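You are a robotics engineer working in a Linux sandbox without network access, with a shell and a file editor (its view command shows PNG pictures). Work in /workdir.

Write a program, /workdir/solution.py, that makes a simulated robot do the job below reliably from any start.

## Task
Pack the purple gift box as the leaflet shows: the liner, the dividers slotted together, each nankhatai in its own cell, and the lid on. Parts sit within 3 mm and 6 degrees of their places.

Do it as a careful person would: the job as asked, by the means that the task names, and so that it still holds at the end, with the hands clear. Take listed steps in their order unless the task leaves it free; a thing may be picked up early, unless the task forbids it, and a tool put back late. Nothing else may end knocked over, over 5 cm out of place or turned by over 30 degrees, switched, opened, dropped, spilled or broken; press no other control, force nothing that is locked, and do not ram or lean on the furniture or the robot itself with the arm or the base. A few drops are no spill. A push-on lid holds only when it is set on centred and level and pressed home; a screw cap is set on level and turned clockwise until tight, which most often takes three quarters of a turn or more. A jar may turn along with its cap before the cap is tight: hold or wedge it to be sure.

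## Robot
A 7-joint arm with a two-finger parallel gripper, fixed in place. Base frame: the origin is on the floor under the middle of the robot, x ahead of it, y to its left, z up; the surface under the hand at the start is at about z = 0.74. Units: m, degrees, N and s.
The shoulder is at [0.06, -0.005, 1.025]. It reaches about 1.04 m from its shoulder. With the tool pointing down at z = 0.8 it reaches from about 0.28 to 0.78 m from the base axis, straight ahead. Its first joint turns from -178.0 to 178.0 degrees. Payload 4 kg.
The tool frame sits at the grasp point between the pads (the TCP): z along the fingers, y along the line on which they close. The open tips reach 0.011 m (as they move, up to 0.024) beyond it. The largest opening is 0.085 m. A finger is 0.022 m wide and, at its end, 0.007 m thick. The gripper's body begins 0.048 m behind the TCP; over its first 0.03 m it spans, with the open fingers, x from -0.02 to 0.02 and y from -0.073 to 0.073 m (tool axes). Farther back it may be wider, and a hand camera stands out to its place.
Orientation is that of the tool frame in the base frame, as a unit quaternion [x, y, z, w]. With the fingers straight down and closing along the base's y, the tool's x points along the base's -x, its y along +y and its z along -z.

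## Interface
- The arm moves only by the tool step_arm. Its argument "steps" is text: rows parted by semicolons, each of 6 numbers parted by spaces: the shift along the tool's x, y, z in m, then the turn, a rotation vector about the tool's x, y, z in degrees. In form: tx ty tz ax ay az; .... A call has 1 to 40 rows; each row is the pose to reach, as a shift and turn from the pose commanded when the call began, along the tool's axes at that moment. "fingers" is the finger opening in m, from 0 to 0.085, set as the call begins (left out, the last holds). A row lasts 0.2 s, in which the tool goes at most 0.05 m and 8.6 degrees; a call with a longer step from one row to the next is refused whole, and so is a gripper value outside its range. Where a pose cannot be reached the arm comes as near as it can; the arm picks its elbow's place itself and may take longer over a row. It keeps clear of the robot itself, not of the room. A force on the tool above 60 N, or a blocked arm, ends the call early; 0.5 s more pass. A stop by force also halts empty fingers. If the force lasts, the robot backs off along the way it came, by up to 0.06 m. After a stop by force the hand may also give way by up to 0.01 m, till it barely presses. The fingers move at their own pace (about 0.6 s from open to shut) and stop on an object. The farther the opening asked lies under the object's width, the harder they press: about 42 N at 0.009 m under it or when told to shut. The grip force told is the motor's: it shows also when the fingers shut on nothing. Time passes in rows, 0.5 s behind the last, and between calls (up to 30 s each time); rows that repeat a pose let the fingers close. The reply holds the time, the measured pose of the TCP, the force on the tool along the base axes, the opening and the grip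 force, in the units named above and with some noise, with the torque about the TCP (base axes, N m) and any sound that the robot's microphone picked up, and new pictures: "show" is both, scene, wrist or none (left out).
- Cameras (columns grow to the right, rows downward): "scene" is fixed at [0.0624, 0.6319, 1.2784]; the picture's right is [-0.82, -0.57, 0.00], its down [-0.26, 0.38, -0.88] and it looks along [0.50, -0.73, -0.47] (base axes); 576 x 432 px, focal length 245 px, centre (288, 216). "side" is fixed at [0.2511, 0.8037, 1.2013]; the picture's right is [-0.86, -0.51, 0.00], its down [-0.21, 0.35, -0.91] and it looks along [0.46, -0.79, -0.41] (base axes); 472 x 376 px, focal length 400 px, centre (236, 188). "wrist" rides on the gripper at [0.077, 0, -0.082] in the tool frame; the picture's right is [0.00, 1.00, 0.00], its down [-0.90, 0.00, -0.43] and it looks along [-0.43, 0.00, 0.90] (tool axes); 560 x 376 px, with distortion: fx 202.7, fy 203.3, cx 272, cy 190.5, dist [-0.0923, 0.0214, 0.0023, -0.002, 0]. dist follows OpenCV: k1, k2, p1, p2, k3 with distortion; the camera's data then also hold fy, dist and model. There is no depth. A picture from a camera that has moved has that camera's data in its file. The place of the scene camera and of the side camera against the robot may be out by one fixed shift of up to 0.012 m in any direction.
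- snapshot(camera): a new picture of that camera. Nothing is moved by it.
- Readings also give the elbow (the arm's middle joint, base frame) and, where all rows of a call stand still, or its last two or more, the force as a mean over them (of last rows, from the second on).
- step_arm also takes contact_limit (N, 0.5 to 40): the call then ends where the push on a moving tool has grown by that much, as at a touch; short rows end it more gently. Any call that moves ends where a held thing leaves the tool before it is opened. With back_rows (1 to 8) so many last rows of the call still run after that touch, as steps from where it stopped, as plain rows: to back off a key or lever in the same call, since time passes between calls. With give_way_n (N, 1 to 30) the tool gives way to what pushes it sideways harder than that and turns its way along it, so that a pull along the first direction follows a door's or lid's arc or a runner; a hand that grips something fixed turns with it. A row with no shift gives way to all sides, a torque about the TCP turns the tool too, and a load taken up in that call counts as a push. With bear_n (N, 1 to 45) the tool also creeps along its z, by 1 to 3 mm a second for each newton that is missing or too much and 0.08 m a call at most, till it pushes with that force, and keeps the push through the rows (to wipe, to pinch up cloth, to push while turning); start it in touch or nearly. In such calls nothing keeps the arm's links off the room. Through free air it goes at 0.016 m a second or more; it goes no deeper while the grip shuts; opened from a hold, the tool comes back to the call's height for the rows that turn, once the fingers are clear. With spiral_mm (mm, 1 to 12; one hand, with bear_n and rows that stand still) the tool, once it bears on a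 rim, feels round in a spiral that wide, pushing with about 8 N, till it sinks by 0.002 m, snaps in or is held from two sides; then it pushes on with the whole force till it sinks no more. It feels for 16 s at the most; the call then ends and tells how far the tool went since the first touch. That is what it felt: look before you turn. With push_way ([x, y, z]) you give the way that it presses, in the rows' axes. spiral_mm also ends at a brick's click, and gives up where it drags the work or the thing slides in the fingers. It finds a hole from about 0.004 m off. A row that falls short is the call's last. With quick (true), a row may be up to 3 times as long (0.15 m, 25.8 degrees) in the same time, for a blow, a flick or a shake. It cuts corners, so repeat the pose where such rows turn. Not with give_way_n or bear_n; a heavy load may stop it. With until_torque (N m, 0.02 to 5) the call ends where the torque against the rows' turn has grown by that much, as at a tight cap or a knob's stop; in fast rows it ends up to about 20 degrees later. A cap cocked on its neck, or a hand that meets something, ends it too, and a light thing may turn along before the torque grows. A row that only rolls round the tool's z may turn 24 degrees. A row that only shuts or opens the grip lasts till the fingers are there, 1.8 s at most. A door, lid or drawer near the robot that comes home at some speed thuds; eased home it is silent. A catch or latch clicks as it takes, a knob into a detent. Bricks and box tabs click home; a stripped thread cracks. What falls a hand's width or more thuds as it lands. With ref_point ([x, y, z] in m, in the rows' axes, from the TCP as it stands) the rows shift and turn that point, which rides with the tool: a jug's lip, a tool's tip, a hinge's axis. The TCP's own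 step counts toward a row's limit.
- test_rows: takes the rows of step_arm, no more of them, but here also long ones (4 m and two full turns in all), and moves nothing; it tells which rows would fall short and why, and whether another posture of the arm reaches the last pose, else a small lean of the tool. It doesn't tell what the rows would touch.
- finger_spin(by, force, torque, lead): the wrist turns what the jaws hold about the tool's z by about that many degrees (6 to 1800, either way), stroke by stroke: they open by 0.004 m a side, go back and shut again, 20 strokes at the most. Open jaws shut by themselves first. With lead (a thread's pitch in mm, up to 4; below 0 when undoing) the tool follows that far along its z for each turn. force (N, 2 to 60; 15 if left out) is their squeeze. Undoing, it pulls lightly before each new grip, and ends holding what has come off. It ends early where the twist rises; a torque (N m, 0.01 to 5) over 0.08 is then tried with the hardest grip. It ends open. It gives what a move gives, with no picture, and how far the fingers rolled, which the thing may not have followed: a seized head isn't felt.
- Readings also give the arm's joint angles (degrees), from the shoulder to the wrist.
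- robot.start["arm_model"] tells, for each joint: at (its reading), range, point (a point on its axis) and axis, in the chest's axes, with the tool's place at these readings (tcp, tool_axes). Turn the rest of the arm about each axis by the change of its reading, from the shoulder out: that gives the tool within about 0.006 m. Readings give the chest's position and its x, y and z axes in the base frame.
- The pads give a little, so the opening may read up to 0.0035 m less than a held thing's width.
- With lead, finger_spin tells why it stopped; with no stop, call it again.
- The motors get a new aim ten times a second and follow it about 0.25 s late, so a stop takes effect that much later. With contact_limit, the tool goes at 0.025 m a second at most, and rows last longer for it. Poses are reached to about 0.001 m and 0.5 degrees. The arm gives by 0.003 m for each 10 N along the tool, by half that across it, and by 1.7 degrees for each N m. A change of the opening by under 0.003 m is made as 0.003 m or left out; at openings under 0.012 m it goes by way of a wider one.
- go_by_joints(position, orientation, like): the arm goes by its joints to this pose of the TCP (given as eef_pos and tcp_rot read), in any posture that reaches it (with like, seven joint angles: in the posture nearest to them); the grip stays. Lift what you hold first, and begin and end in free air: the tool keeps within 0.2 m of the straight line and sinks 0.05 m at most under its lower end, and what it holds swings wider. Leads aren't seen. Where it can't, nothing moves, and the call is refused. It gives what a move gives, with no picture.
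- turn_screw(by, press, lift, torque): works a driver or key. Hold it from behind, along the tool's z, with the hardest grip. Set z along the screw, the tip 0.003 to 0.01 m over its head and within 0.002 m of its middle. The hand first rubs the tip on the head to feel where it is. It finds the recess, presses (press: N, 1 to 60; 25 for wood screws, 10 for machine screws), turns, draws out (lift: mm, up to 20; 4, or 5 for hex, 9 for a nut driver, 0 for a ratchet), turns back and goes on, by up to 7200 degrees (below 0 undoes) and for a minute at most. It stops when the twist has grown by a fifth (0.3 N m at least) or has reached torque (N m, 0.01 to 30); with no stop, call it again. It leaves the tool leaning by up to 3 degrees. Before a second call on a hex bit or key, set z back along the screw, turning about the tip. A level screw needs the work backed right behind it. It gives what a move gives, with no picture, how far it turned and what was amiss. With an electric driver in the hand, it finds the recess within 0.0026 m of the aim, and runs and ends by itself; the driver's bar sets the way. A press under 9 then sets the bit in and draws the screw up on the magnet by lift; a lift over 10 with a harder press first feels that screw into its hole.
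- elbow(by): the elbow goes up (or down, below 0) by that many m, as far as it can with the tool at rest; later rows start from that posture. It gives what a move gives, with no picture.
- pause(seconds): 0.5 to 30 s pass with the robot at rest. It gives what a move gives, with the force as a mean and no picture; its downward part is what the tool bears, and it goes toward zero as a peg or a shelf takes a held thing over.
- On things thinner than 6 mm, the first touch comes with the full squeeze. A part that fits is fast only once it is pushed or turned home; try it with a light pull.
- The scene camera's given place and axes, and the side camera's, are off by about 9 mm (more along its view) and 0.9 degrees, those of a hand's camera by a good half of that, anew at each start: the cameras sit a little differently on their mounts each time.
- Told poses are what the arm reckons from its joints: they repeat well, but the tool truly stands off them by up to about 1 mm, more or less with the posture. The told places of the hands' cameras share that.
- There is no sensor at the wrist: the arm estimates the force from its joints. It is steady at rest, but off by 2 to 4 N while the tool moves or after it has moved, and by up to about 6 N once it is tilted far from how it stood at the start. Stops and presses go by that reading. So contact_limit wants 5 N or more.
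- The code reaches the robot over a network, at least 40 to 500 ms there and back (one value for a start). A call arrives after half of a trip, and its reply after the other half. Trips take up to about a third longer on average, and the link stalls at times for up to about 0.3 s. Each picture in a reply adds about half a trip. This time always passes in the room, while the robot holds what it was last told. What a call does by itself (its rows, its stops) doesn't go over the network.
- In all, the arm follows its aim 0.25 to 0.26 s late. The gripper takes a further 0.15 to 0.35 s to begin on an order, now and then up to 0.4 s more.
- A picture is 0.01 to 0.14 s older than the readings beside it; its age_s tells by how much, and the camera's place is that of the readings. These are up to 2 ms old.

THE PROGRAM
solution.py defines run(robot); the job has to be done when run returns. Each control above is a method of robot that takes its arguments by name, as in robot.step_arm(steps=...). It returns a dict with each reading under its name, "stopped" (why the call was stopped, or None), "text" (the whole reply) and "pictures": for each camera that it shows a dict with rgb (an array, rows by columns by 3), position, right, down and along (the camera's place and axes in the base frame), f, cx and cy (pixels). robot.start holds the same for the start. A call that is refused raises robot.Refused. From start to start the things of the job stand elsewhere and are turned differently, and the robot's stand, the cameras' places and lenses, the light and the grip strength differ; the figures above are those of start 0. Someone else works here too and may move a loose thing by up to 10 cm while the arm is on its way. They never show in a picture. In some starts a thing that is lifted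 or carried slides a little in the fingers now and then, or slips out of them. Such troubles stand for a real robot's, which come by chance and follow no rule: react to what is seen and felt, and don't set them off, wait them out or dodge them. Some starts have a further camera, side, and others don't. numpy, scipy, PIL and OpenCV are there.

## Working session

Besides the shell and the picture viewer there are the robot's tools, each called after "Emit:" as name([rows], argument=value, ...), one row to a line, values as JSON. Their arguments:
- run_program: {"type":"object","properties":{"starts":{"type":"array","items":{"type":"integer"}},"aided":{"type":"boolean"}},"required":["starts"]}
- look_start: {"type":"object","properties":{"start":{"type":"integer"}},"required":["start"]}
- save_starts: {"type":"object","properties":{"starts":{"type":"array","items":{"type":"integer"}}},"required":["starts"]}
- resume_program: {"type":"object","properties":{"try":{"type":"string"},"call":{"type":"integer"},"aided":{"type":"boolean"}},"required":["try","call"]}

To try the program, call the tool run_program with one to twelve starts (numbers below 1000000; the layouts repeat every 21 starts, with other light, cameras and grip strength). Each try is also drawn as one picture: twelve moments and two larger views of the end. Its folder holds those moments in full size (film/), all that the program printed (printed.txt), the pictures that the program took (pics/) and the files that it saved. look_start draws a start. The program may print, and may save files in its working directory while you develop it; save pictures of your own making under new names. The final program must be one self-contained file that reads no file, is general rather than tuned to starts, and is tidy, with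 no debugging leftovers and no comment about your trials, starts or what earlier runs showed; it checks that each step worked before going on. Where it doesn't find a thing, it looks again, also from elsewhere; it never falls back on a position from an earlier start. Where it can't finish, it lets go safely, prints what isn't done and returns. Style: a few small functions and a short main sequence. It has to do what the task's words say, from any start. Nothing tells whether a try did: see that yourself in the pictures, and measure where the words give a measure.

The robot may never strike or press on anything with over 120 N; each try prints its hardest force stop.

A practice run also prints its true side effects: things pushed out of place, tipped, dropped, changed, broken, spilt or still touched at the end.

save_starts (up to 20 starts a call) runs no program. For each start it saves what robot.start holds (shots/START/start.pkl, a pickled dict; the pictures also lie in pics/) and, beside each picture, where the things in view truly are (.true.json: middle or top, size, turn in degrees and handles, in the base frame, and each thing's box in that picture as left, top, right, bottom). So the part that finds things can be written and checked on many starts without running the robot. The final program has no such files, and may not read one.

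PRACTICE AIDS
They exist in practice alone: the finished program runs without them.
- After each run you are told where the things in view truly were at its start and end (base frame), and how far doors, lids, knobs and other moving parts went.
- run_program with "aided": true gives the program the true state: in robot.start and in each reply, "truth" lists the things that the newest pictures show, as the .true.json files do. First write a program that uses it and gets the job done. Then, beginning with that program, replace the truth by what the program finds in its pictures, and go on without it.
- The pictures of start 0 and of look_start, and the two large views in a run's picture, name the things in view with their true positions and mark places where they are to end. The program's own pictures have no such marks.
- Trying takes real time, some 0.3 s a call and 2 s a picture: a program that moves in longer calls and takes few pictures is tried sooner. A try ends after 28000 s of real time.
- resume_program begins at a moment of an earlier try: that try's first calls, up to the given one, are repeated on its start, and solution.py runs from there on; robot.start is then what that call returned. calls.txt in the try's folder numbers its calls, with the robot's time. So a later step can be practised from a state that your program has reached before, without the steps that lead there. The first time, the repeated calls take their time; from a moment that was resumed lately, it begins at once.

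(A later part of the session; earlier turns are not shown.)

```bash
cd /workdir && cat src/f_parts.py src/g_cakes.py
```

```text
# ---------------------------------------------------------------- liner, dividers and lid
SLID = np.array([5, 3, 0.01, 0.01, 0.01, 3])  # how a divider may stand off its place in the fingers


def wall_grips(y, z, rise):
    """Pinches on a wall that runs along x, with the lean as their cost."""
    for lean in range(0, 46, 3):
        s = np.sin(np.radians(lean))
        for way in (1, -1):
            yield lean, pinch((0.005 * way * s, y, z + rise * s), 90 - 90 * way, lean, WALL)


class Liner:
    name, base, size, opening = 'liner', 'box', LINER, 0.024
    entry, release = BOX[2] - FLOOR, 0.005   # the heights over its seat at which it meets the box, and is let go
    edges, blocks, slack = LINER_EDGES, wall_blocks(LINER), LOOSE
    grips = [g for y in (-1, 1) for g in wall_grips(y * (LINER[1] - WALL) / 2, LINER[2] - 0.016, 0.011)]

    def seat(self):
        return pose((0, 0, FLOOR))

    def aside(self, held):
        return np.array((0.014, 0.013 * np.sign(held[1, 3]), 0))

    def find(self, bench):
        return bench.locate('liner')


def knob_grips():
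    for lean in range(15, 64, 3):
        centre = (0, 0, LID[2] + 0.011 + 0.007 * np.sin(np.radians(lean)))
        for heading in range(0, 360, 10):
            yield lean, hand(centre, heading, lean) @ pose((0, 0, 0.007 - tip_of(0.03)))


class Lid:
    name, base, size, opening = 'lid', 'rim', LID, 0.055
    entry, release = FLOOR + LINER[2] - BOX[2], 0.0
    edges, blocks, slack = LID_LINE, solid_blocks(LID), LOOSE
    grips = list(knob_grips())

    def seat(self):
        return pose((0, 0, BOX[2] - FLOOR))

    def aside(self, held):
        return np.array((-0.035, 0, 0))

    def find(self, bench):
        return bench.locate('lid')


class Divider:
    base, opening, entry, release, slack = 'rim', 0.016, LINER[2], 0.0005, SLID

    def __init__(self, size, place):
        self.size, self.place = size, place
        self.name = 'long divider' if size == LONG else 'short divider'
        self.edges, self.blocks = divider_edges(size, True), solid_blocks(size)
        self.grips = list(wall_grips(0, size[2] - 0.013, 0.009))

    def seat(self):
        return level((0, self.place, 0), 0) if self.size == LONG else level((self.place, 0, 0), 90)

    def aside(self, held):
        return np.zeros(3)

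    def find(self, bench):
        rack = bench.where['rack']
        view = bench.look(bench.above(rack[:3, 3], 0.12))
        rack = Plan([view], rack[:3, 3], 0.26, TABLE + 0.006, 0.004).find('rack')
        if rack is None:
            raise Trouble('the rack is not to be seen')
        rack[2, 3] = bench.where['box'][2, 3]
        bench.where['rack'] = rack
        return divider_in(view, rack, self.size)


def divider_in(view, rack, size):
    """The pose of a divider of this size that stands in the rack."""
    a, b, light = chroma(view.rgb)
    x, y = np.meshgrid(np.arange(-0.13, 0.13, 0.002), np.arange(-0.08, 0.08, 0.001))
    count = round(size[0] / 0.002)
    kernel = np.r_[[-1] * 6, [1] * count, [-1] * 6].astype(np.float32)[None] / count
    best = (0.7, None)
    for yaw in np.arange(-6, 6.1, 0.5):
        frame = rack @ level((0, 0, RACK[2]), yaw)
        blue = view.sample(b + light, at(frame, np.dstack([x, y, 0 * x + size[2]])))
        ridge = np.tanh(np.clip(blue - np.maximum(np.roll(blue, 3, 0), np.roll(blue, -3, 0)), 0, 1) / 0.25)
        score = cv2.filter2D(ridge, -1, kernel, borderType=cv2.BORDER_CONSTANT)
        i = np.unravel_index(score.argmax(), score.shape)
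        if score[i] > best[0]:
            best = (score[i], frame @ pose((x[i], y[i], 0)))
    print('   divider', best[0], best[1] is not None and (best[1][:3, 3], yaw_of(best[1])))
    if best[1] is None:
        raise Trouble('no such divider stands in the rack')
    return best[1]


def choose_grip(bench, part, source):
    """The part's pose in the tool frame and its seat, for the easiest grip that serves at both ends."""
    arm, options = bench.arm, []
    seats = [part.seat(), part.seat() @ level((0, 0, 0), 180)]
    seat = min(seats, key=lambda seat: abs(yaw_of(inv(source) @ bench.where[part.base] @ seat)))
    for lean, grip in part.grips:
        for seat in seats if isinstance(part, Divider) else [seat]:
            ends = source @ grip, bench.where[part.base] @ seat @ grip
            poses = [*ends, raised(ends[0], 0.035), raised(ends[1], part.entry + 0.012)]
            if arm.reaches(*poses, reach=REACH + 0.01):
                stretch = [arm.stretch(T) for T in poses]
                cost = (lean + 3000 * max(0.0, max(stretch) - REACH + 0.01) + 30 * np.mean(stretch)
                        + 0.04 * sum(abs(arm.split(T)[3]) for T in ends))
                options.append((cost, ends, inv(grip), seat))
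    for cost, ends, held, seat in sorted(options, key=lambda option: option[0]):
        if min(bench.off_leaflet(at(T, hand_points(part.opening))).min() for T in ends) > 0.008:
            print('   grip', '%.1f' % cost, [(round(arm.stretch(T), 3), arm.split(T)[3:].round(0)) for T in ends])
            return held, seat
    raise Trouble(f'the {part.name} is out of reach')


def take(bench, part):
    arm = bench.arm
    source = part.find(bench)
    held, seat = choose_grip(bench, part, source)
    view = bench.look(raised(source, 0.035) @ inv(held), fingers=part.opening)
    fitted, share = fit(view, source, part.edges)
    print('   take', part.name, '%.2f' % share, (inv(source) @ fitted)[:3, 3] * 1e3, fitted[:3, 3], yaw_of(fitted))
    source = fitted
    arm.move(raised(source, 0.016) @ inv(held))
    arm.move(source @ inv(held), contact_limit=10)
    arm.grip(0.0)
    held = inv(arm.tool) @ source
    print('   gap', arm.gap, arm.reply['finger_force'])
    arm.move(raised(arm.aim, 0.03), pace=0.01)
    return held, seat


def measure(view, part, held):
    fitted, share = fit(view, view.tool @ held, part.edges, part.slack)
    change = inv(view.tool @ held) @ fitted
    print('   held', '%.2f' % share, change[:3, 3] * 1e3, turn_of(change))
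    return inv(view.tool) @ fitted


def insert(bench, part, held, seat):
    arm = bench.arm
    hover = raised(bench.where[part.base] @ seat, part.entry + 0.012) @ inv(held)
    aside = at(level(np.zeros(3), yaw_of(hover)), part.aside(held) * (1, -1, 1))
    view = bench.look(arm.drawn_in(pose(aside) @ hover) if aside.any() else hover)
    held = measure(view, part, held)
    bench.track(part.base, view, [(view.tool @ held, part.blocks, 0.001)])
    goal = bench.where[part.base] @ seat
    points = at(held, corners(part.size))
    arm.move(raised(goal, part.entry + 0.008) @ inv(held))
    arm.settle(raised(goal, part.entry + 0.003) @ inv(held), points, 0.0004)
    h = part.entry + 0.003
    for new in (part.release,):
        ok = arm.attempt(raised(arm.aim, new - h), pace=0.003, contact_limit=8, rest=2, show='wrist')
        h = new
        view = View(arm.reply, arm.eye)
        print('  down', h, ok, arm.reply['wrist_force'], ((at(arm.tool, points) - at(raised(goal, h), corners(part.size))) @ goal[:3, :3] * 1e3).round(2)[[0, 3]].tolist())
        measure(view, part, held)
    arm.grip(0.014 if part.name != 'lid' else 0.05)
    arm.move(arm.drawn_in(raised(arm.aim, 0.03)), pace=0.015)


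# ---------------------------------------------------------------- finding the nankhatai
FLAVOURS = ('pistachio', 'rose', 'cocoa')
FLOWER = dict(pistachio=(-1, 0, 0), rose=(0, -1, 0), cocoa=(0, 0, 1))  # how the flower on top stands out
GRAIN = 0.00025  # the pixel size of a straightened picture of it


class Cake:
    def __init__(self, flavour, p):
        self.flavour, self.p = flavour, p


def ring(step, inner, outer):
    """An averaging kernel."""
    ticks = np.arange(-round(outer / step), round(outer / step) + 1) * step
    r = np.hypot(*np.meshgrid(ticks, ticks))
    kernel = ((r >= inner) & (r < outer)).astype(np.float32)
    return kernel / kernel.sum()


def spot_cakes(plan):
    """Round patches of the three colours, as cakes on the table or on the tray."""
    def mean(mask, inner, outer):
        return cv2.filter2D(plan.masks[mask], -1, ring(plan.step, inner, outer))

    scores = np.array([mean(f, 0, 0.018) - mean(f, 0.025, 0.031) for f in FLAVOURS])
    best, table, cakes = scores.max(0), mean('table', 0.03, 0.042), []
    while best.max() > 0.45:
        i = np.unravel_index(best.argmax(), best.shape)
        cakes.append(Cake(FLAVOURS[scores[:, i[0], i[1]].argmax()], np.r_[plan.points[i][:2], TABLE + FLOOR * (table[i] < 0.35)]))
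        cakes[-1].score = best[i], table[i]
        best[norm(plan.points - plan.points[i]) < 0.035] = 0
    return cakes


def fine_detail(image):
    return cv2.GaussianBlur(image, (0, 0), 2) - cv2.GaussianBlur(image, (0, 0), 10)


@cache
def flower_models():
    """A dot with five round it, at all its turns."""
    grid = np.dstack(np.meshgrid(*[np.arange(-60, 61) * GRAIN] * 2))
    models = []
    for turn in range(0, 72, 9):
        dots = [(0, 0)] + [at(level((0, 0, 0), turn + 72 * i), (0.0042, 0, 0))[:2] for i in range(5)]
        model = np.min([norm(grid - dot) for dot in dots], 0) < 0.00145
        models.append(fine_detail(cv2.GaussianBlur(model.astype(np.float32), (0, 0), 1.2))[30:-30, 30:-30])
    return models


def flower(view, flavour, top, reach=0.008):
    """Where the flower on a cake shows, level with top and within reach of it; None if it does not."""
    ticks = np.arange(-round(reach / GRAIN) - 30, round(reach / GRAIN) + 31) * GRAIN
    points = top + np.dstack([*np.meshgrid(ticks, ticks), np.zeros((len(ticks),) * 2)])
    image = fine_detail(view.sample(np.log(np.maximum(view.rgb, 0) + 6) @ np.float32(FLOWER[flavour]), points))
    score = np.max([cv2.matchTemplate(image, model, cv2.TM_CCOEFF_NORMED) for model in flower_models()], 0)
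    i = np.unravel_index(score.argmax(), score.shape)
    found = points[i[0] + 30, i[1] + 30]
    flower.score = score[i]
    return found if score[i] > 0.6 and view.framed(found[None])[0] else None


def list_cakes(bench, views, centre, half):
    """Brings the list of loose cakes up to date with what these views show."""
    plan = Plan(views, centre, half, TABLE + 0.022, 0.003)
    seen = cv2.erode(plan.seen, np.ones((17, 17)), borderValue=0)

    def in_sight(cake):
        j, i = np.round((cake.p[:2] - plan.points[0, 0, :2]) / plan.step).astype(int)
        return 0 <= min(i, j) and max(i, j) < len(seen) and seen[i, j]

    def loose(cake):
        return bench.off_leaflet(cake.p) > 0 and np.any(abs(at(inv(bench.where['rim']), cake.p))[:2] > np.array(BOX[:2]) / 2)

    bench.cakes = [c for c in bench.cakes if not in_sight(c)] + [c for c in spot_cakes(plan) if in_sight(c) and loose(c)]


def triangulate(sightings, guess):
    """The point nearest to the rays (view, point), held loosely to the guessed height."""
    A, b = [0.1 * UP[None]], [0.1 * guess[2:]]
    for view, point in sightings:
        way = point - view.camera[:3, 3]
        across = np.eye(3) - np.outer(way, way) / (way @ way)
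        A, b = A + [across], b + [across @ point]
    return np.linalg.lstsq(np.concatenate(A), np.concatenate(b), rcond=None)[0]


# ---------------------------------------------------------------- packing the nankhatai
CAKE_OPEN, CAKE_HOLD, CAKE_LOOSE = 0.056, 0.0402, 0.047
CAKE_HOVER = 0.036


class Relief:
    """How high things stand round a spot, on a millimetre grid."""

    def __init__(self, bench, centre, but=None):
        self.corner, self.maps = centre[:2] - 0.35, {}
        shapes = [(T, block) for T, blocks in bench.solids() for block in blocks]
        tops = [(T[2, 3] + high[2], at(T, corners(np.subtract(high, low))[[0, 1, 3, 2]] + np.add(low, high) / 2))
                for T, (low, high) in shapes]
        circle = np.array([at(level((0, 0, 0), a), (1, 0, 0)) for a in range(0, 360, 15)])
        tops += [(cake.p[2] + z, cake.p + r * circle) for cake in bench.cakes + bench.packed if cake is not but
                 for r, z in ((0.021, 0.019), (0.0195, 0.022), (0.017, 0.025), (0.013, 0.028))]
        self.heights = np.full((700, 700), TABLE, np.float32)
        for z, polygon in sorted(tops, key=lambda top: top[0]):
            cv2.fillConvexPoly(self.heights, self.cells(polygon), float(z))

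    def cells(self, points):
        return np.round((points[:, :2] - self.corner) * 1000).astype(np.int32)

    def rise(self, points, margin):
        """How far these points have to rise to be clear of all that stands within margin (mm) of them."""
        if margin not in self.maps:
            disc = cv2.getStructuringElement(cv2.MORPH_ELLIPSE, (2 * margin + 1,) * 2)
            self.maps[margin] = cv2.dilate(self.heights, disc)
        j, i = np.clip(self.cells(points), 0, 699).T
        return np.max(self.maps[margin][i, j] - points[:, 2])


def cake_grip(p, heading, lean):
    return hand(p + 0.016 * UP, heading, lean) @ pose((0.0057 * np.sin(np.radians(lean)), 0, 0.004 - tip_of(CAKE[0])))


def clutter(view, cake):
    """A function that tells how high the cloth or the tray's rim may stand under given points."""
    a, b, _ = chroma(cv2.GaussianBlur(view.rgb, (0, 0), 1))
    colours = view.colours()
    other = ~(colours['table'] | colours['pistachio'] | colours['rose'] | colours['purple'])
    heights = (other * np.where(b - a < -0.15, 0.05, 0.017)).astype(np.float32)

    def under(points):
        low = points * (1, 1, 0) + (TABLE + 0.015) * UP
        known = view.sees(low) & (norm(low[:, :2] - cake.p[:2]) > 0.027)
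        return TABLE + view.sample(heights, low[None])[0] * known
    return under


def set_downs(bench, relief, p, lean):
    """Tool poses that let a cake go over p, as low as the fingers allow, with their costs."""
    arm, points = bench.arm, hand_points(CAKE_LOOSE)
    for heading in yaw_of(bench.where['rim']) + np.arange(0, 360, 15):
        T = cake_grip(p, heading, lean)
        if arm.reaches(T, raised(T, CAKE_HOVER)) and bench.off_leaflet(at(T, points)).min() > 0.012:
            drop = max(0.0, relief.rise(at(T, points), 2) + 0.001)
            yield 1000 * drop + 0.03 * abs(arm.split(T)[3]), heading, drop


def pick_ups(bench, relief, cake, lean, under):
    """Headings for taking a cake, with costs that grow as the room round the hand shrinks."""
    arm, points = bench.arm, hand_points(CAKE_OPEN)
    for turn in range(-120, 121, 8):
        T = cake_grip(cake.p, arm.bearing(cake.p) + turn, lean)
        if arm.reaches(T, raised(T, 0.04)):
            world = at(T, points)
            low, room = world[world[:, 2] < TABLE + 0.055], bench.off_leaflet(world).min()
            tight = [relief.rise(low, margin) > -0.002 for margin in (2, 5, 9)]
            if room > 0.004 and not tight[0]:
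                near = np.concatenate([low, cake.p + (low - cake.p) * (1.2, 1.2, 1)])
                soft = np.mean(np.maximum(under(near) - near[:, 2], 0))
                yield 10 * sum(tight) + 1500 * max(0.0, 0.02 - room) + 3000 * soft + 0.03 * abs(turn), arm.bearing(cake.p) + turn


def plan_cake(bench, cake, place, view):
    """The lean, and the headings for taking the cake and for setting it down."""
    here, there, under = Relief(bench, cake.p, cake), Relief(bench, place, cake), clutter(view, cake)
    best = (np.inf,)
    for lean in range(0, 73, 4):
        if 0.4 * lean < best[0]:
            up = min(pick_ups(bench, here, cake, lean, under), default=None)
            down = up and min(set_downs(bench, there, place, lean), default=None)
            if down:
                best = min(best, (0.4 * lean + up[0] + down[0], lean, up[1], down[1], down[2]))
    if len(best) == 1:
        raise Trouble(f'there is no way to take the {cake.flavour} nankhatai')
    print('   plan', np.array(best) * (1, 1, 1, 1, 1000))
    return best[1:]


def pack_cake(bench, flavour, cell):
    arm = bench.arm
    if not any(c.flavour == flavour for c in bench.cakes):
        list_cakes(bench, bench.overview(), (0.6, 0.25), 0.6)
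    old = min((c for c in bench.cakes if c.flavour == flavour), key=lambda c: norm(c.p - arm.shoulder))
    first = bench.look(bench.above(old.p, 0.11), fingers=0.085)
    list_cakes(bench, [first], old.p, 0.2)
    cake = min((c for c in bench.cakes if c.flavour == flavour), key=lambda c: norm(c.p - old.p))
    top = flower(first, flavour, cake.p + CAKE[2] * UP)
    print('   cake', old.p, cake.p, cake.score, flower.score, top)
    cake.p = top - CAKE[2] * UP
    lean, heading, final, drop = plan_cake(bench, cake, at(bench.where['rim'], cell), first)
    second = bench.look(raised(cake_grip(cake.p, heading, lean), 0.04), fingers=CAKE_OPEN)
    again = flower(second, flavour, top)
    cake.p = triangulate([(first, top), (second, again)], top) - CAKE[2] * UP
    print('   again', flower.score, (again - top) * 1e3, cake.p * 1e3)
    grasp = cake_grip(cake.p, heading, lean)
    arm.move(raised(grasp, 0.02))
    arm.move(grasp, contact_limit=6)
    arm.grip(CAKE_HOLD)
    held = at(inv(arm.tool), cake.p + CAKE[2] * UP) * (1, 0, 1)
    print('   gap', arm.gap, arm.reply['finger_force'])
    bench.cakes.remove(cake)
    arm.move(raised(arm.aim, 0.03), pace=0.015)
    view = bench.look(raised(cake_grip(at(bench.where['rim'], cell), final, lean), CAKE_HOVER))
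    seen = flower(view, flavour, at(view.tool, held))
    print('   in hand', flower.score, seen is not None and (at(inv(view.tool), seen) - held) * 1e3, arm.gap, arm.reply['finger_force'])
    bench.track('rim', view, [(level(at(view.tool, held) - CAKE[2] * UP, 0), solid_blocks(CAKE), 0.002)])
    place = at(bench.where['rim'], cell)
    T = cake_grip(place, final, lean)
    T[:2, 3] += (place - at(T, held))[:2]
    arm.move(raised(T, drop + 0.012))
    arm.move(raised(T, drop), contact_limit=6)
    miss = at(inv(bench.where['rim']), at(arm.tool, held)) - cell
    arm.grip(CAKE_LOOSE)
    view = arm.look(arm.drawn_in(raised(arm.aim, 0.04)), pace=0.02)
    bench.track('rim', view)
    place = at(bench.where['rim'], cell)
    seen = flower(view, flavour, place + CAKE[2] * UP)
    print('   landed', flower.score, miss * 1e3, seen is not None and (at(inv(bench.where['rim']), seen) - cell) * 1e3)
    bench.packed.append(Cake(flavour, place))


LEAFLET_PATTERN = ('pcrp', 'rccr', 'prcp')  # the rows of cells from far to near, each from left to right


def cells_of(flavour):
    return [np.array(((column - 1.5) * PITCH, (1 - row) * PITCH, 0)) for row, letters in enumerate(LEAFLET_PATTERN)
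            for column, letter in enumerate(letters) if letter == flavour[0]]
```

```bash
cd /workdir && for f in dev/build.sh dev/tail.py dev/e3.py dev/e4.py dev/mk.py dev/an.py dev/land.py dev/inhand.py dev/moves.py dev/showlog.py dev/ov.py dev/rl.py dev/lay.py dev/load.py; do echo "#### $f"; cat $f; done; ls runs; ls runs/011* | head -30
```

```text
#### dev/build.sh
#!/bin/bash
# build.sh [experiment file]: development build of solution.py
cd /workdir; cat src/*.py $1 dev/tail.py > solution.py; python3 -m py_compile solution.py
#### dev/tail.py


# ---- development only
import pickle as _pickle, os as _os, time as _time
_FITS = []
class _Rec:
    def __init__(s, robot): s._r = robot; s.start = robot.start; s.Refused = robot.Refused; s.log = [('start', {}, s._slim(robot.start))]
    def _slim(s, o):
        d = {k: v for k, v in o.items() if k not in ('pictures',)}
        d['pictures'] = {c: {k: v for k, v in p.items() if k != 'rgb'} for c, p in o.get('pictures', {}).items()}
        if _B: d['state'] = dict(eye=dict(vars(_B[0].arm.eye)), where=dict(_B[0].where), leaflet=getattr(_B[0], 'leaflet', None), more={k: [(c.flavour, c.p.copy()) for c in getattr(_B[0], k)] for k in ('cakes', 'packed')})
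        return d
    def __getattr__(s, name):
        f = getattr(s._r, name)
        def g(**k):
            o = f(**k); s.log.append((name, k, s._slim(o)))
            for p in o.get('pictures', {}).values(): p['call'] = len(s.log) - 1
            return o
        return g
_B = []
_init = Bench.__init__
def _new(self, *a): _init(self, *a); _B.append(self)
Bench.__init__ = _new
_fit = fit
def fit(view, T, edges, slack=FLAT, screens=(), *a, **k):
    out = _fit(view, T, edges, slack, screens, *a, **k)
    _FITS.append((view.picture.get('call'), T, out[0], out[1], [vars(e) for e in edges], slack, screens)); return out
_run = run
_LINES = []
def print(*a):
    _LINES.append('[%d] ' % (len(_R.log) - 1) + ' '.join(str(x) for x in a).replace('np.float64', '').replace('np.float32', '').replace('array', ''))
def run(robot):
    global _R
    np.set_printoptions(precision=3, suppress=True, linewidth=200)
    _R = _Rec(robot)
    try: _run(_R)
    except Exception:
        import traceback; _LINES.append('CRASH ' + ' | '.join(l.strip() for l in traceback.format_exc().splitlines()[-9:] if '^' not in l and '~' not in l))
    finally:
        _pickle.dump(_R.log, open('log.pkl', 'wb')); _pickle.dump(_FITS, open('fits.pkl', 'wb')); open('notes.txt', 'w').write('\n'.join(_LINES) + '\n')
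#### dev/e3.py

def _tr(bench,name,p):
    ts=[t for t in bench.arm.reply.get('truth',[]) if name in t['name']]
    if not ts: return None
    t=min(ts,key=lambda t:norm(np.array(t['centre'])-p)); return t
def run(robot):
    arm=Arm(robot); bench=Bench(arm); views=bench.survey()
    def guard(f,n=2):
        for k in range(n):
            try: f(); return True
            except Exception as e:
                import traceback
                print('TROUBLE',repr(e),'gap',arm.gap, '' if isinstance(e,Trouble) else traceback.format_exc().splitlines()[-3])
                arm.step([arm.aim]*4,show='wrist')
                if arm.reply['finger_force']<1 or arm.gap<0.001 or 'left' in str(e): arm.attempt(arm.drawn_in(raised(arm.aim,0.04)),show='wrist')
                else: arm.grip(min(0.085,arm.gap+0.01)); arm.attempt(arm.drawn_in(raised(arm.aim,0.04)),show='wrist')
    parts=[Liner()]+[Divider(LONG,y) for y in (-0.026,0.026)]+[Divider(SHORT,x) for x in (0,-0.052,0.052)]
    for i,part in enumerate(parts):
        print('==',part.name)
        guard(lambda: insert(bench,part,*take(bench,part)))
        if i==0: bench.where['rim']=bench.where['box']@pose((0,0,FLOOR))
        view=bench.look(bench.above(bench.where['rim'][:3,3],0.1),fingers=0.085); bench.track('rim',view)
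        out=[]
        for q in parts[1:i+1][-1:]:
            T0=bench.where['rim']@q.seat(); T,sh=fit(view,T0,divider_edges(q.size,abs(at(inv(T0),view.camera[:3,3])[1])<0.01))
            out.append(('%.2f'%sh,((inv(T0)@T)[:2,3]*1e3).round(1).tolist(),'%.2f'%yaw_of(inv(T0)@T)))
        print('   placed',out)
    list_cakes(bench,views,(0.6,0.25),0.6); print([(c.flavour[0],c.p.round(3).tolist()) for c in bench.cakes])
    for f in FLAVOURS:
        for cell in cells_of(f):
            print('==',f,cell)
            guard(lambda: pack_cake(bench,f,cell))
    view=bench.look(bench.above(bench.where['rim'][:3,3],0.1),fingers=0.085); bench.track('rim',view)
    print('== lid'); part=Lid(); guard(lambda: insert(bench,part,*take(bench,part)))
    view=bench.look(bench.above(bench.where['rim'][:3,3],0.14),fingers=0.085)
    T0=bench.where['rim']@part.seat(); T,sh=fit(view,T0,LID_LINE,LOOSE); print('lid',sh,(inv(T0)@T)[:3,3]*1e3,turn_of(inv(T0)@T))
#### dev/e4.py
def tr(arm,name,p):
    ts=[t for t in arm.reply.get('truth',[]) if name in t['name']]
    return min(ts,key=lambda t:norm(np.array(t['centre'])-p)) if ts else None
def run(robot):
    arm,bench=restore(robot)
    spot=np.array((0.55,-0.29,TABLE)); b=arm.bearing(spot)
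    c=np.array((0.5405,-0.2845)); h=60; lean=40
    def show(s):
        t=tr(arm,'short',arm.tool[:3,3]); print(s,'gap',arm.gap,arm.reply['finger_force'],arm.reply['wrist_force'],t and (at(inv(arm.tool),t['centre'])*1e3,t['tilt'],t['yaw'],t['foot_top_z']),arm.reply['joint angles'])
    G=pinch((*c[:2],TABLE),h,lean,0.018)@pose((0.011,0,0))
    card=level((*c,TABLE),h); held=inv(G)@card
    R=pose(turn=(-115,0,0))@inv(held)
    F=level(arm.polar(0.72,b,0.95),b-np.degrees(np.arctan2(R[1,2],R[0,2])))@R; print(arm.split(F),arm.split(arm.aim),arm.stretch(F),F[:3,2])
    arm.move(F,show='both',rest=3); show('rolled')
    arm.step([arm.aim]*6,fingers=0.024,show='both'); show('open')
    arm.step([arm.aim]*5,fingers=0.0,show='both'); show('shut')
    arm.look(raised(G,0.12)); show('back')
#### dev/mk.py
# mk.py RUN CALL experiment.py : builds solution.py with the state of that moment inlined (development only)
import sys,pickle,glob,base64,subprocess
d=glob.glob(f'/workdir/runs/{sys.argv[1]}')[0]; log=pickle.load(open(d+'/log.pkl','rb')); i=int(sys.argv[2])
st=dict(log[min(i+1,len(log)-1)][2]['state']); st['arm_model']=log[0][2].get('arm_model') or log[0][2]['state']['arm_model']
blob=base64.b64encode(pickle.dumps(st)).decode()
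open('/tmp/exp.py','w').write(f'''
def restore(robot):
    import pickle,base64
    st=pickle.loads(base64.b64decode("{blob}"))
    robot.start['arm_model']=st['arm_model']; robot.log[0][2]['arm_model']=st['arm_model']
    arm=Arm(robot); bench=Bench(arm); arm.eye.__dict__.update(st['eye']); bench.where.update(st['where']); bench.leaflet=st['leaflet']
    for k,v in st.get('more',{{}}).items(): setattr(bench,k,[Cake(*c) for c in v])
    return arm,bench
'''+open(sys.argv[3]).read())
subprocess.run(['/workdir/dev/build.sh','/tmp/exp.py'])
#### dev/an.py
import sys,glob,re
for d in sorted(glob.glob(f'/workdir/runs/{sys.argv[1]}*')):
    print('#####',d[14:]); cur=''
    for l in open(d+'/notes.txt'):
        l=l.rstrip(); nums=[float(x) for x in re.findall(r'-?\d+\.\d*(?:e-?\d+)?',l)]; show=False
        if '==' in l: cur=l; continue
        if any(k in l for k in('STOP','TROUBLE','CRASH','lid 0','lid 1','False','None')): show=True
        elif ' held ' in l: show=nums[0]<0.7 or max(map(abs,nums[1:]))>1.0
        elif ' track ' in l: show=nums[0]<0.7 or max(map(abs,nums[1:]))>2.0
        elif ' take ' in l: show=nums[0]<0.7 or max(map(abs,nums[1:4]))>3.0
        elif 'in hand' in l: show=max(map(abs,nums[1:4]))>1.5
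        elif 'landed' in l: show=max(map(abs,nums[4:6]))>1.8
        elif 'placed [(' in l: show=nums[0]<0.7 or max(map(abs,nums[1:]))>1.0
        if show:
            if cur: print(cur); cur=''
            print(re.sub(r' +',' ',l.replace('; the commanded pose is now the measured one',''))[:190])
#### dev/land.py
import sys,glob,re,numpy as np
rows=[]
for d in sorted(glob.glob(f'/workdir/runs/{sys.argv[1]}*')):
    for l in open(d+'/notes.txt'):
        n=[float(x) for x in re.findall(r'-?\d+\.\d*(?:e-?\d+)?',l)]
        if ' cake [' in l:
            if np.hypot(n[0]-n[3],n[1]-n[4])>0.012: print(d[14:],'moved?',l[:70])
        if ' plan ' in l: plan=n
        if 'in hand' in l: hand=n
        if 'landed' in l and len(n)>5: rows.append((round(np.hypot(n[4],n[5]),2),d[-2:],l.split()[0],'lean',plan[1],'drop',plan[4],'miss',n[1:3],'land',n[4:6],'hand',hand[1:3],hand[-1]))
for r in sorted(rows)[::-1][:int(sys.argv[2])]: print(*r)
#### dev/inhand.py
exec(open('/workdir/dev/rl.py').read())
for d in sorted(glob.glob(f'/workdir/runs/{sys.argv[1]}*')):
    l=pickle.load(open(d+'/log.pkl','rb')); print(d[14:]); land=[]
    for i,(n,k,o) in enumerate(l):
        if 'truth' not in o or 'wrist' not in o['pictures']: continue
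        T=tool_of(o)
        if o['finger_force']>15 and 0.0015<o['finger_gap']<0.004:
            t=max((t for t in o['truth'] if ('divider' if o['finger_gap']<0.0024 else 'liner') in t['name']),key=lambda t:-norm(np.array(t['centre'])-T[:3,3]+(0,0,0.02)))
            p=at(inv(T),t['centre'])*1e3
            if t['tilt'] or ('div' in t['name'] and (abs(p[0])>1.2 or abs(p[2]-20.2)>1.2)): print('  ',i,t['name'],p.round(1),'tilt',t['tilt'],'F',o['finger_force'])
    o=[x[2] for x in l if x[2].get('truth') and any('liner' in t['name'] for t in x[2]['truth'])]
    o=max(o[::-1][:12],key=lambda o:sum('nank' in t['name'] for t in o['truth']))
    g=[t for t in o['truth'] if 'liner' in t['name']][0]; yaw=yaw_of(l[-1][2]['state']['where']['rim']); R=level(g['centre'],yaw)
    for t in o['truth']:
        p=at(inv(R),t['centre'])*1e3
        if 'nank' in t['name'] and abs(p[0])<105 and abs(p[1])<80: land.append((round(float(wrap(p[0]-26,52)),1),round(float(wrap(p[1],52)),1)))
    print('  landed',land)
#### dev/moves.py
import pickle,sys,glob,numpy as np
for d in sorted(glob.glob(f'/workdir/runs/{sys.argv[1]}*')):
    l=pickle.load(open(d+'/log.pkl','rb')); last={}; print(d[14:])
    for i,(n,k,o) in enumerate(l):
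        for t in o.get('truth',[]):
            if any(w in t['name'] for w in ('divider','nankhatai','liner')): continue
            c=np.array(t['centre'])
            if t['name'] not in last or np.abs(c-last[t['name']]).max()>0.0025: print('  ',i,t['name'],t['centre'],t['yaw'],t.get('tilt'),'tcp',o['eef_pos']); last[t['name']]=c
#### dev/showlog.py
import pickle,sys,glob,numpy as np
from scipy.spatial.transform import Rotation as R
d=glob.glob(f'/workdir/runs/{sys.argv[1]}*')[0]; log=pickle.load(open(d+'/log.pkl','rb'))
a,b=int(sys.argv[2]),int(sys.argv[3])
for i in range(a,min(b+1,len(log))):
    n,k,o=log[i]; rows=k.get('steps','').split(';')
    print(i,n[:4],len(rows),' '.join('%.1f'%(float(v)*(1000 if j<3 else 1)) for j,v in enumerate(rows[-1].split())),{x:(round(v,4) if isinstance(v,float) else v) for x,v in k.items() if x not in('steps','show')},'t',o.get('time'),o.get('eef_pos'),'F',o.get('wrist_force'),'gap',o.get('finger_gap'),o.get('finger_force'),o['stopped'] or '', o.get('joint angles') if 'j' in sys.argv[4:] else '')
    if 't' in sys.argv[4:]: print('   ',o['text'].split('\ntime')[0][:400])
#### dev/ov.py
exec(open('/workdir/dev/rl.py').read())
# ov.py cols scale run:call[:n] ...
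cols,k=int(sys.argv[1]),float(sys.argv[2]); ims=[]
for a in sys.argv[3:]:
    name,calls=a.split(':'); r=Run(name.replace('/','_start'))
    for c in map(int,calls.split(',')):
        v=r.view(c); im=canvas(v,k)
        for call,T0,T,sh,es,slack,screens in r.fits:
            if call==c: overlay(im,v,T,r.edges(es),screens,k)
        cv2.putText(im,f'{name}:{c}',(4,14),0,0.5,(0,0,255),1); ims.append(im)
sheet(ims,cols)
#### dev/rl.py
import sys,glob,pickle,json,numpy as np,cv2
np.set_printoptions(precision=3,suppress=True,linewidth=200)
for f in sorted(glob.glob('/workdir/src/*.py')): exec(compile(open(f).read(),f,'exec'))
class Run:
    def __init__(s,name):
        s.d=sorted(glob.glob(f'/workdir/runs/{name}'))[-1]; s.log=pickle.load(open(s.d+'/log.pkl','rb'))
        calls=[i for i,l in enumerate(s.log) if 'wrist' in l[2]['pictures']]; s.files=dict(zip(calls,sorted(glob.glob(s.d+'/pics/*_wrist.png'))))
        try: s.fits=pickle.load(open(s.d+'/fits.pkl','rb'))
        except Exception: s.fits=[]
        s.eye=Eye(); st=s.log[-1][2].get('state')
        if st: s.eye.__dict__.update(st['eye'])
    def view(s,i):
        o=dict(s.log[i][2]); p=dict(o['pictures']['wrist']); p['rgb']=cv2.imread(s.files[i])[...,::-1]; o['pictures']=dict(wrist=p); return View(o,s.eye)
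    def where(s,i): return s.log[min(i+1,len(s.log)-1)][2]['state']['where']
    def edges(s,es):
        out=[]
        for e in es: x=Edge.__new__(Edge); x.__dict__.update(e); out.append(x)
        return out
def canvas(v,k=2,gain=1.0): return cv2.resize(np.clip(v.raw[...,::-1]*gain,0,255).astype('u1'),None,fx=k,fy=k,interpolation=cv2.INTER_CUBIC)
def dots(im,uv,col,k=2,r=1):
    for p in np.reshape(uv,(-1,2)): cv2.circle(im,(int(round((p[0]+.5)*k-.5)),int(round((p[1]+.5)*k-.5))),r,col,-1)
def overlay(im,v,T,edges,screens=(),k=2):
    for e in edges:
        h=find_edge(v,T,e,1.5,screens)
        if h:
            p,uv,n,ok=h; pr=v.project(at(T,p)); good=ok&(abs(np.sum((pr-uv)*n,1))<0.8)
            dots(im,pr[good],(0,255,0),k); dots(im,pr[~good],(0,0,255),k)
def sheet(ims,cols,out='/workdir/v/a.png'):
    ims=list(ims)
    while len(ims)%cols: ims.append(np.zeros_like(ims[0]))
    cv2.imwrite(out,np.vstack([np.hstack(ims[i:i+cols]) for i in range(0,len(ims),cols)]))
#### dev/lay.py
import json,glob,numpy as np,pickle
for s in range(20):
    th={}
    for f in glob.glob(f'shots/{s}/pics/*.true.json'):
        for t in json.load(open(f))['things']: th[(t['name'],tuple(t['centre']))]=t
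    st=pickle.load(open(f'shots/{s}/start.pkl','rb'))
    sh=np.array(st['chest position'])+st['arm_model']['point'][1]
    def pol(c): d=np.array(c[:2])-sh[:2]; return '%.2f@%4.0f'%(np.hypot(*d),np.degrees(np.arctan2(d[1],d[0])))
    g=lambda n:[t for t in th.values() if n in t['name']]
    b=g('gift box')[0]; l=g('liner')[0]; sd=g('short'); ld=g('long')
    ck=np.array([t['centre'] for t in g('nankh')]); d=ck[:,:2]-sh[:2]; r=np.hypot(*d.T); a=np.degrees(np.arctan2(d[:,1],d[:,0]))
    print(s,'sh',np.round(sh,3),'box',pol(b['centre']),b['yaw'],'liner',pol(l['centre']),l['yaw'],'rack',pol(sd[0]['centre']),sd[0]['yaw'],'cakes r %.2f-%.2f a %.0f..%.0f'%(r.min(),r.max(),a.min(),a.max()),'tcp',pol(st['eef_pos']),st['eef_pos'][2],'scene',np.round(st['pictures']['scene']['position'],2), 'side' in st['pictures'])
#### dev/load.py
import sys,glob,pickle,numpy as np,cv2
np.set_printoptions(precision=3,suppress=True,linewidth=200)
for f in sorted(glob.glob('/workdir/src/*.py')): exec(compile(open(f).read(),f,'exec'))
def load(s,run='004'):
    pics,tr,log=pickle.load(open(f'/workdir/runs/{run}_start{s}/data.pkl','rb'))
    rep=[dict(pictures=dict(wrist=p),eef_pos=pos,tcp_rot=q,finger_gap=g) for n,p,pos,q,g,j in pics]
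    eye=Eye(); views=[View(r,eye) for r in rep]
    balance(eye,views[:4]); return eye,views,tr
COL=dict(table=(60,90,60),purple=(150,0,150),gold=(0,220,220),knob=(0,140,255),wood=(120,170,210),pistachio=(0,255,0),rose=(200,170,255),cocoa=(20,50,140))
def paint(m):
    return np.clip(sum(m[k][...,None]*np.array(c) for k,c in COL.items()),0,255).astype('u1')
002_start0
003_start0
004_start21
004_start22
004_start23
004_start24
004_start25
004_start26
004_start27
004_start28
004_start29
004_start30
005_start0
006_start0
007_start0
008_start0
009_start0
009_start22
010_start0
010_start23
010_start30
011_start42
011_start45
011_start51
011_start56
012_start42
013_start42
014_start42
015_start42
016_start42
017_start42
018_start42
runs/011_start42:
calls.txt
film
film.png
fits.pkl
log.pkl
notes.txt
pics
printed.txt
solution.py

runs/011_start45:
calls.txt
film
film.png
fits.pkl
log.pkl
notes.txt
pics
printed.txt
solution.py

runs/011_start51:
calls.txt
film
film.png
fits.pkl
log.pkl
notes.txt
pics
```

View /workdir/start0/pics/000_scene.png

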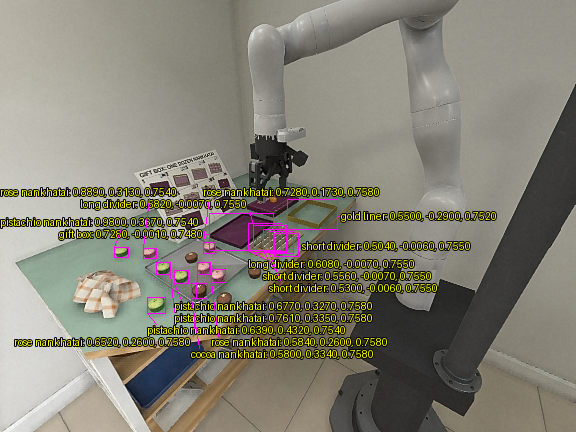

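```bash
cd /workdir && grep -h "STOP\|TROUBLE" runs/*/notes.txt | cut -c1-260 | head -50; python3 dev/lay.py | cut -c1-150
```

```text
[17]    STOP stopped in row 12: the held thing left the tool; the commanded pose is now the measured one | 
[91]    STOP stopped in row 7: the held thing left the tool; the commanded pose is now the measured one | 
[16]    STOP stopped in row 4: the held thing left the tool; the commanded pose is now the measured one | 
[128] TROUBLE Trouble('there is no way to take the pistachio nankhatai') gap 0.0848 
[131] TROUBLE Trouble('there is no way to take the pistachio nankhatai') gap 0.0848 
[197]    STOP stopped in row 2: the force on the tool changed by as much as was asked; the commanded pose now lies on the row's line, as far along as the tool got | 
[197] TROUBLE Trouble("the arm stopped short: stopped in row 2: the force on the tool changed by as much as was asked; the commanded pose now lies on the row's line, as far along as the tool got") gap 0.0416 
[225] TROUBLE ValueError('min() iterable argument is empty') gap 0.0469   File "solution.py", line 1049, in pack_cake
[230] TROUBLE ValueError('min() iterable argument is empty') gap 0.0469   File "solution.py", line 1049, in pack_cake
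[239]    STOP stopped in row 4: the held thing left the tool; the commanded pose is now the measured one | 
[239] TROUBLE Trouble('the arm stopped short: stopped in row 4: the held thing left the tool; the commanded pose is now the measured one') gap 0.0 
[254]    STOP stopped in row 4: the force on the tool changed by as much as was asked; the commanded pose now lies on the row's line, as far along as the tool got | 
[109]    STOP stopped in row 2: the force on the tool changed by as much as was asked; the commanded pose now lies on the row's line, as far along as the tool got | 
[109] TROUBLE Trouble("the arm stopped short: stopped in row 2: the force on the tool changed by as much as was asked; the commanded pose now lies on the row's line, as far along as the tool got") gap 0.0416 
[148] TROUBLE ValueError('min() iterable argument is empty') gap 0.0469   File "solution.py", line 1049, in pack_cake
[153] TROUBLE ValueError('min() iterable argument is empty') gap 0.0469   File "solution.py", line 1049, in pack_cake
[254]    STOP stopped in row 6: the force on the tool changed by as much as was asked; the commanded pose now lies on the row's line, as far along as the tool got | 
[92]    STOP None | 
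[92] TROUBLE Trouble('the arm stopped short: out of reach') gap 0.0848 
[95]    STOP None | 
[95] TROUBLE Trouble('the arm stopped short: out of reach') gap 0.0848 
[98]    STOP None | 
[98] TROUBLE Trouble('the arm stopped short: out of reach') gap 0.0848 
[101]    STOP None | 
[101] TROUBLE Trouble('the arm stopped short: out of reach') gap 0.0848 
[104]    STOP None | 
[104] TROUBLE Trouble('the arm stopped short: out of reach') gap 0.0848 
[107]    STOP None | 
[107] TROUBLE Trouble('the arm stopped short: out of reach') gap 0.0848 
[110]    STOP None | 
[110] TROUBLE Trouble('the arm stopped short: out of reach') gap 0.0848 
[113]    STOP None | 
[113] TROUBLE Trouble('the arm stopped short: out of reach') gap 0.0848 
[136] TROUBLE ValueError('min() iterable argument is empty') gap 0.0468   File "solution.py", line 1049, in pack_cake
[141] TROUBLE ValueError('min() iterable argument is empty') gap 0.0468   File "solution.py", line 1049, in pack_cake
[144]    STOP None | 
[144] TROUBLE Trouble('the arm stopped short: out of reach') gap 0.0852 
[147]    STOP None | 
[147] TROUBLE Trouble('the arm stopped short: out of reach') gap 0.0852 
[150]    STOP None | 
[150] TROUBLE Trouble('the arm stopped short: out of reach') gap 0.0852 
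[153]    STOP None | 
[153] TROUBLE Trouble('the arm stopped short: out of reach') gap 0.0852 
[156]    STOP None | 
[156] TROUBLE Trouble('the arm stopped short: out of reach') gap 0.0852 
[159]    STOP None | 
[159] TROUBLE Trouble('the arm stopped short: out of reach') gap 0.0852 
[162]    STOP None | 
[162] TROUBLE Trouble('the arm stopped short: out of reach') gap 0.0852 
[165]    STOP None | 
0 sh [ 0.06  -0.006  1.025] box 0.67@   0 -85.0 liner 0.57@ -30 -87.0 rack 0.50@  -0 -90.0 cakes r 0.59-0.99 a 15..37 tcp 0.41@  24 1.0378 scene [0.06
1 sh [ 0.062 -0.005  1.025] box 0.68@  -0 -81.0 liner 0.58@ -28 -89.0 rack 0.49@   1 -90.0 cakes r 0.49-0.79 a 20..39 tcp 0.49@  32 1.0485 scene [0.06
2 sh [ 0.065 -0.002  1.025] box 0.61@  20 -47.0 liner 0.67@ -10 -41.0 rack 0.42@  13 -46.0 cakes r 0.29-0.68 a 38..69 tcp 0.40@  71 1.0586 scene [0.4 
3 sh [ 0.062 -0.005  1.025] box 0.69@  -8 -89.0 liner 0.62@ -34 -86.0 rack 0.50@ -12 -92.0 cakes r 0.44-0.95 a 9..34 tcp 0.47@  38 1.0007 scene [ 0.23
4 sh [ 0.057 -0.005  1.025] box 0.60@  -8 -95.0 liner 0.56@ -45 -88.0 rack 0.40@ -13 -89.0 cakes r 0.34-0.87 a 15..37 tcp 0.45@ -38 0.9868 scene [0.06
5 sh [ 0.057 -0.004  1.025] box 0.65@ -10 -86.0 liner 0.57@ -38 -86.0 rack 0.46@ -12 -90.0 cakes r 0.39-0.88 a 8..26 tcp 0.40@   9 1.0792 scene [0.41 
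6 sh [ 0.058 -0.005  1.025] box 0.63@  -5 -100.0 liner 0.56@ -35 -82.0 rack 0.45@  -4 -89.0 cakes r 0.42-0.91 a 17..39 tcp 0.38@ -37 0.9753 scene [0.2
7 sh [ 0.06  -0.006  1.025] box 0.57@  -6 -92.0 liner 0.54@ -38 -94.0 rack 0.40@  -9 -87.0 cakes r 0.44-0.91 a 19..43 tcp 0.41@  25 1.0753 scene [ 0.2
8 sh [0.065 0.003 1.025] box 0.65@ -14 -83.0 liner 0.64@ -45 -87.0 rack 0.46@ -19 -87.0 cakes r 0.38-0.88 a 1..31 tcp 0.40@  -7 1.0728 scene [0.23 0.6
9 sh [ 0.065 -0.     1.025] box 0.74@  41 3.0 liner 0.87@  22 5.0 rack 0.62@  29 -5.0 cakes r 0.31-0.69 a 47..90 tcp 0.46@  90 1.0165 scene [0.4  0.64
10 sh [ 0.058 -0.005  1.025] box 0.65@  -7 -89.0 liner 0.58@ -38 -90.0 rack 0.45@ -10 -91.0 cakes r 0.47-0.72 a 9..37 tcp 0.54@ -34 0.9848 scene [0.06
11 sh [ 0.063 -0.005  1.025] box 0.70@ -12 -90.0 liner 0.67@ -40 -92.0 rack 0.52@ -18 -82.0 cakes r 0.43-0.94 a 5..27 tcp 0.41@  42 1.0189 scene [ 0.0
12 sh [ 0.057 -0.004  1.025] box 0.66@   5 -37.0 liner 0.77@ -20 -47.0 rack 0.51@  -7 -45.0 cakes r 0.28-0.76 a 13..46 tcp 0.41@  13 1.0845 scene [0.2
13 sh [ 0.061 -0.005  1.025] box 0.63@   7 -50.0 liner 0.74@ -19 -36.0 rack 0.51@  -7 -45.0 cakes r 0.36-0.72 a 20..60 tcp 0.49@  32 1.0149 scene [ 0.
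14 sh [ 0.062 -0.005  1.025] box 0.71@   0 -47.0 liner 0.86@ -23 -47.0 rack 0.61@ -14 -46.0 cakes r 0.34-0.60 a -7..35 tcp 0.48@ -10 1.0283 scene [ 0.
15 sh [ 0.062 -0.005  1.025] box 0.64@  -8 -93.0 liner 0.60@ -42 -87.0 rack 0.45@ -13 -93.0 cakes r 0.40-0.80 a 10..36 tcp 0.39@ -14 1.0768 scene [0.0
16 sh [ 0.059 -0.005  1.025] box 0.64@  -9 -98.0 liner 0.60@ -41 -90.0 rack 0.45@ -12 -90.0 cakes r 0.42-0.72 a 10..26 tcp 0.49@ -26 1.0597 scene [0.0
17 sh [ 0.064 -0.004  1.025] box 0.58@   4 -101.0 liner 0.47@ -29 -98.0 rack 0.39@   8 -87.0 cakes r 0.42-0.73 a 22..50 tcp 0.46@  47 0.9962 scene [0.
18 sh [ 0.062 -0.005  1.025] box 0.65@   7 -42.0 liner 0.74@ -18 -40.0 rack 0.52@  -9 -45.0 cakes r 0.27-0.55 a -1..54 tcp 0.50@  32 0.9976 scene [ 0.
19 sh [ 0.062 -0.005  1.025] box 0.62@ -15 -93.0 liner 0.56@ -46 -92.0 rack 0.42@ -20 -90.0 cakes r 0.35-0.64 a 8..34 tcp 0.48@  -3 1.0047 scene [0.41
```

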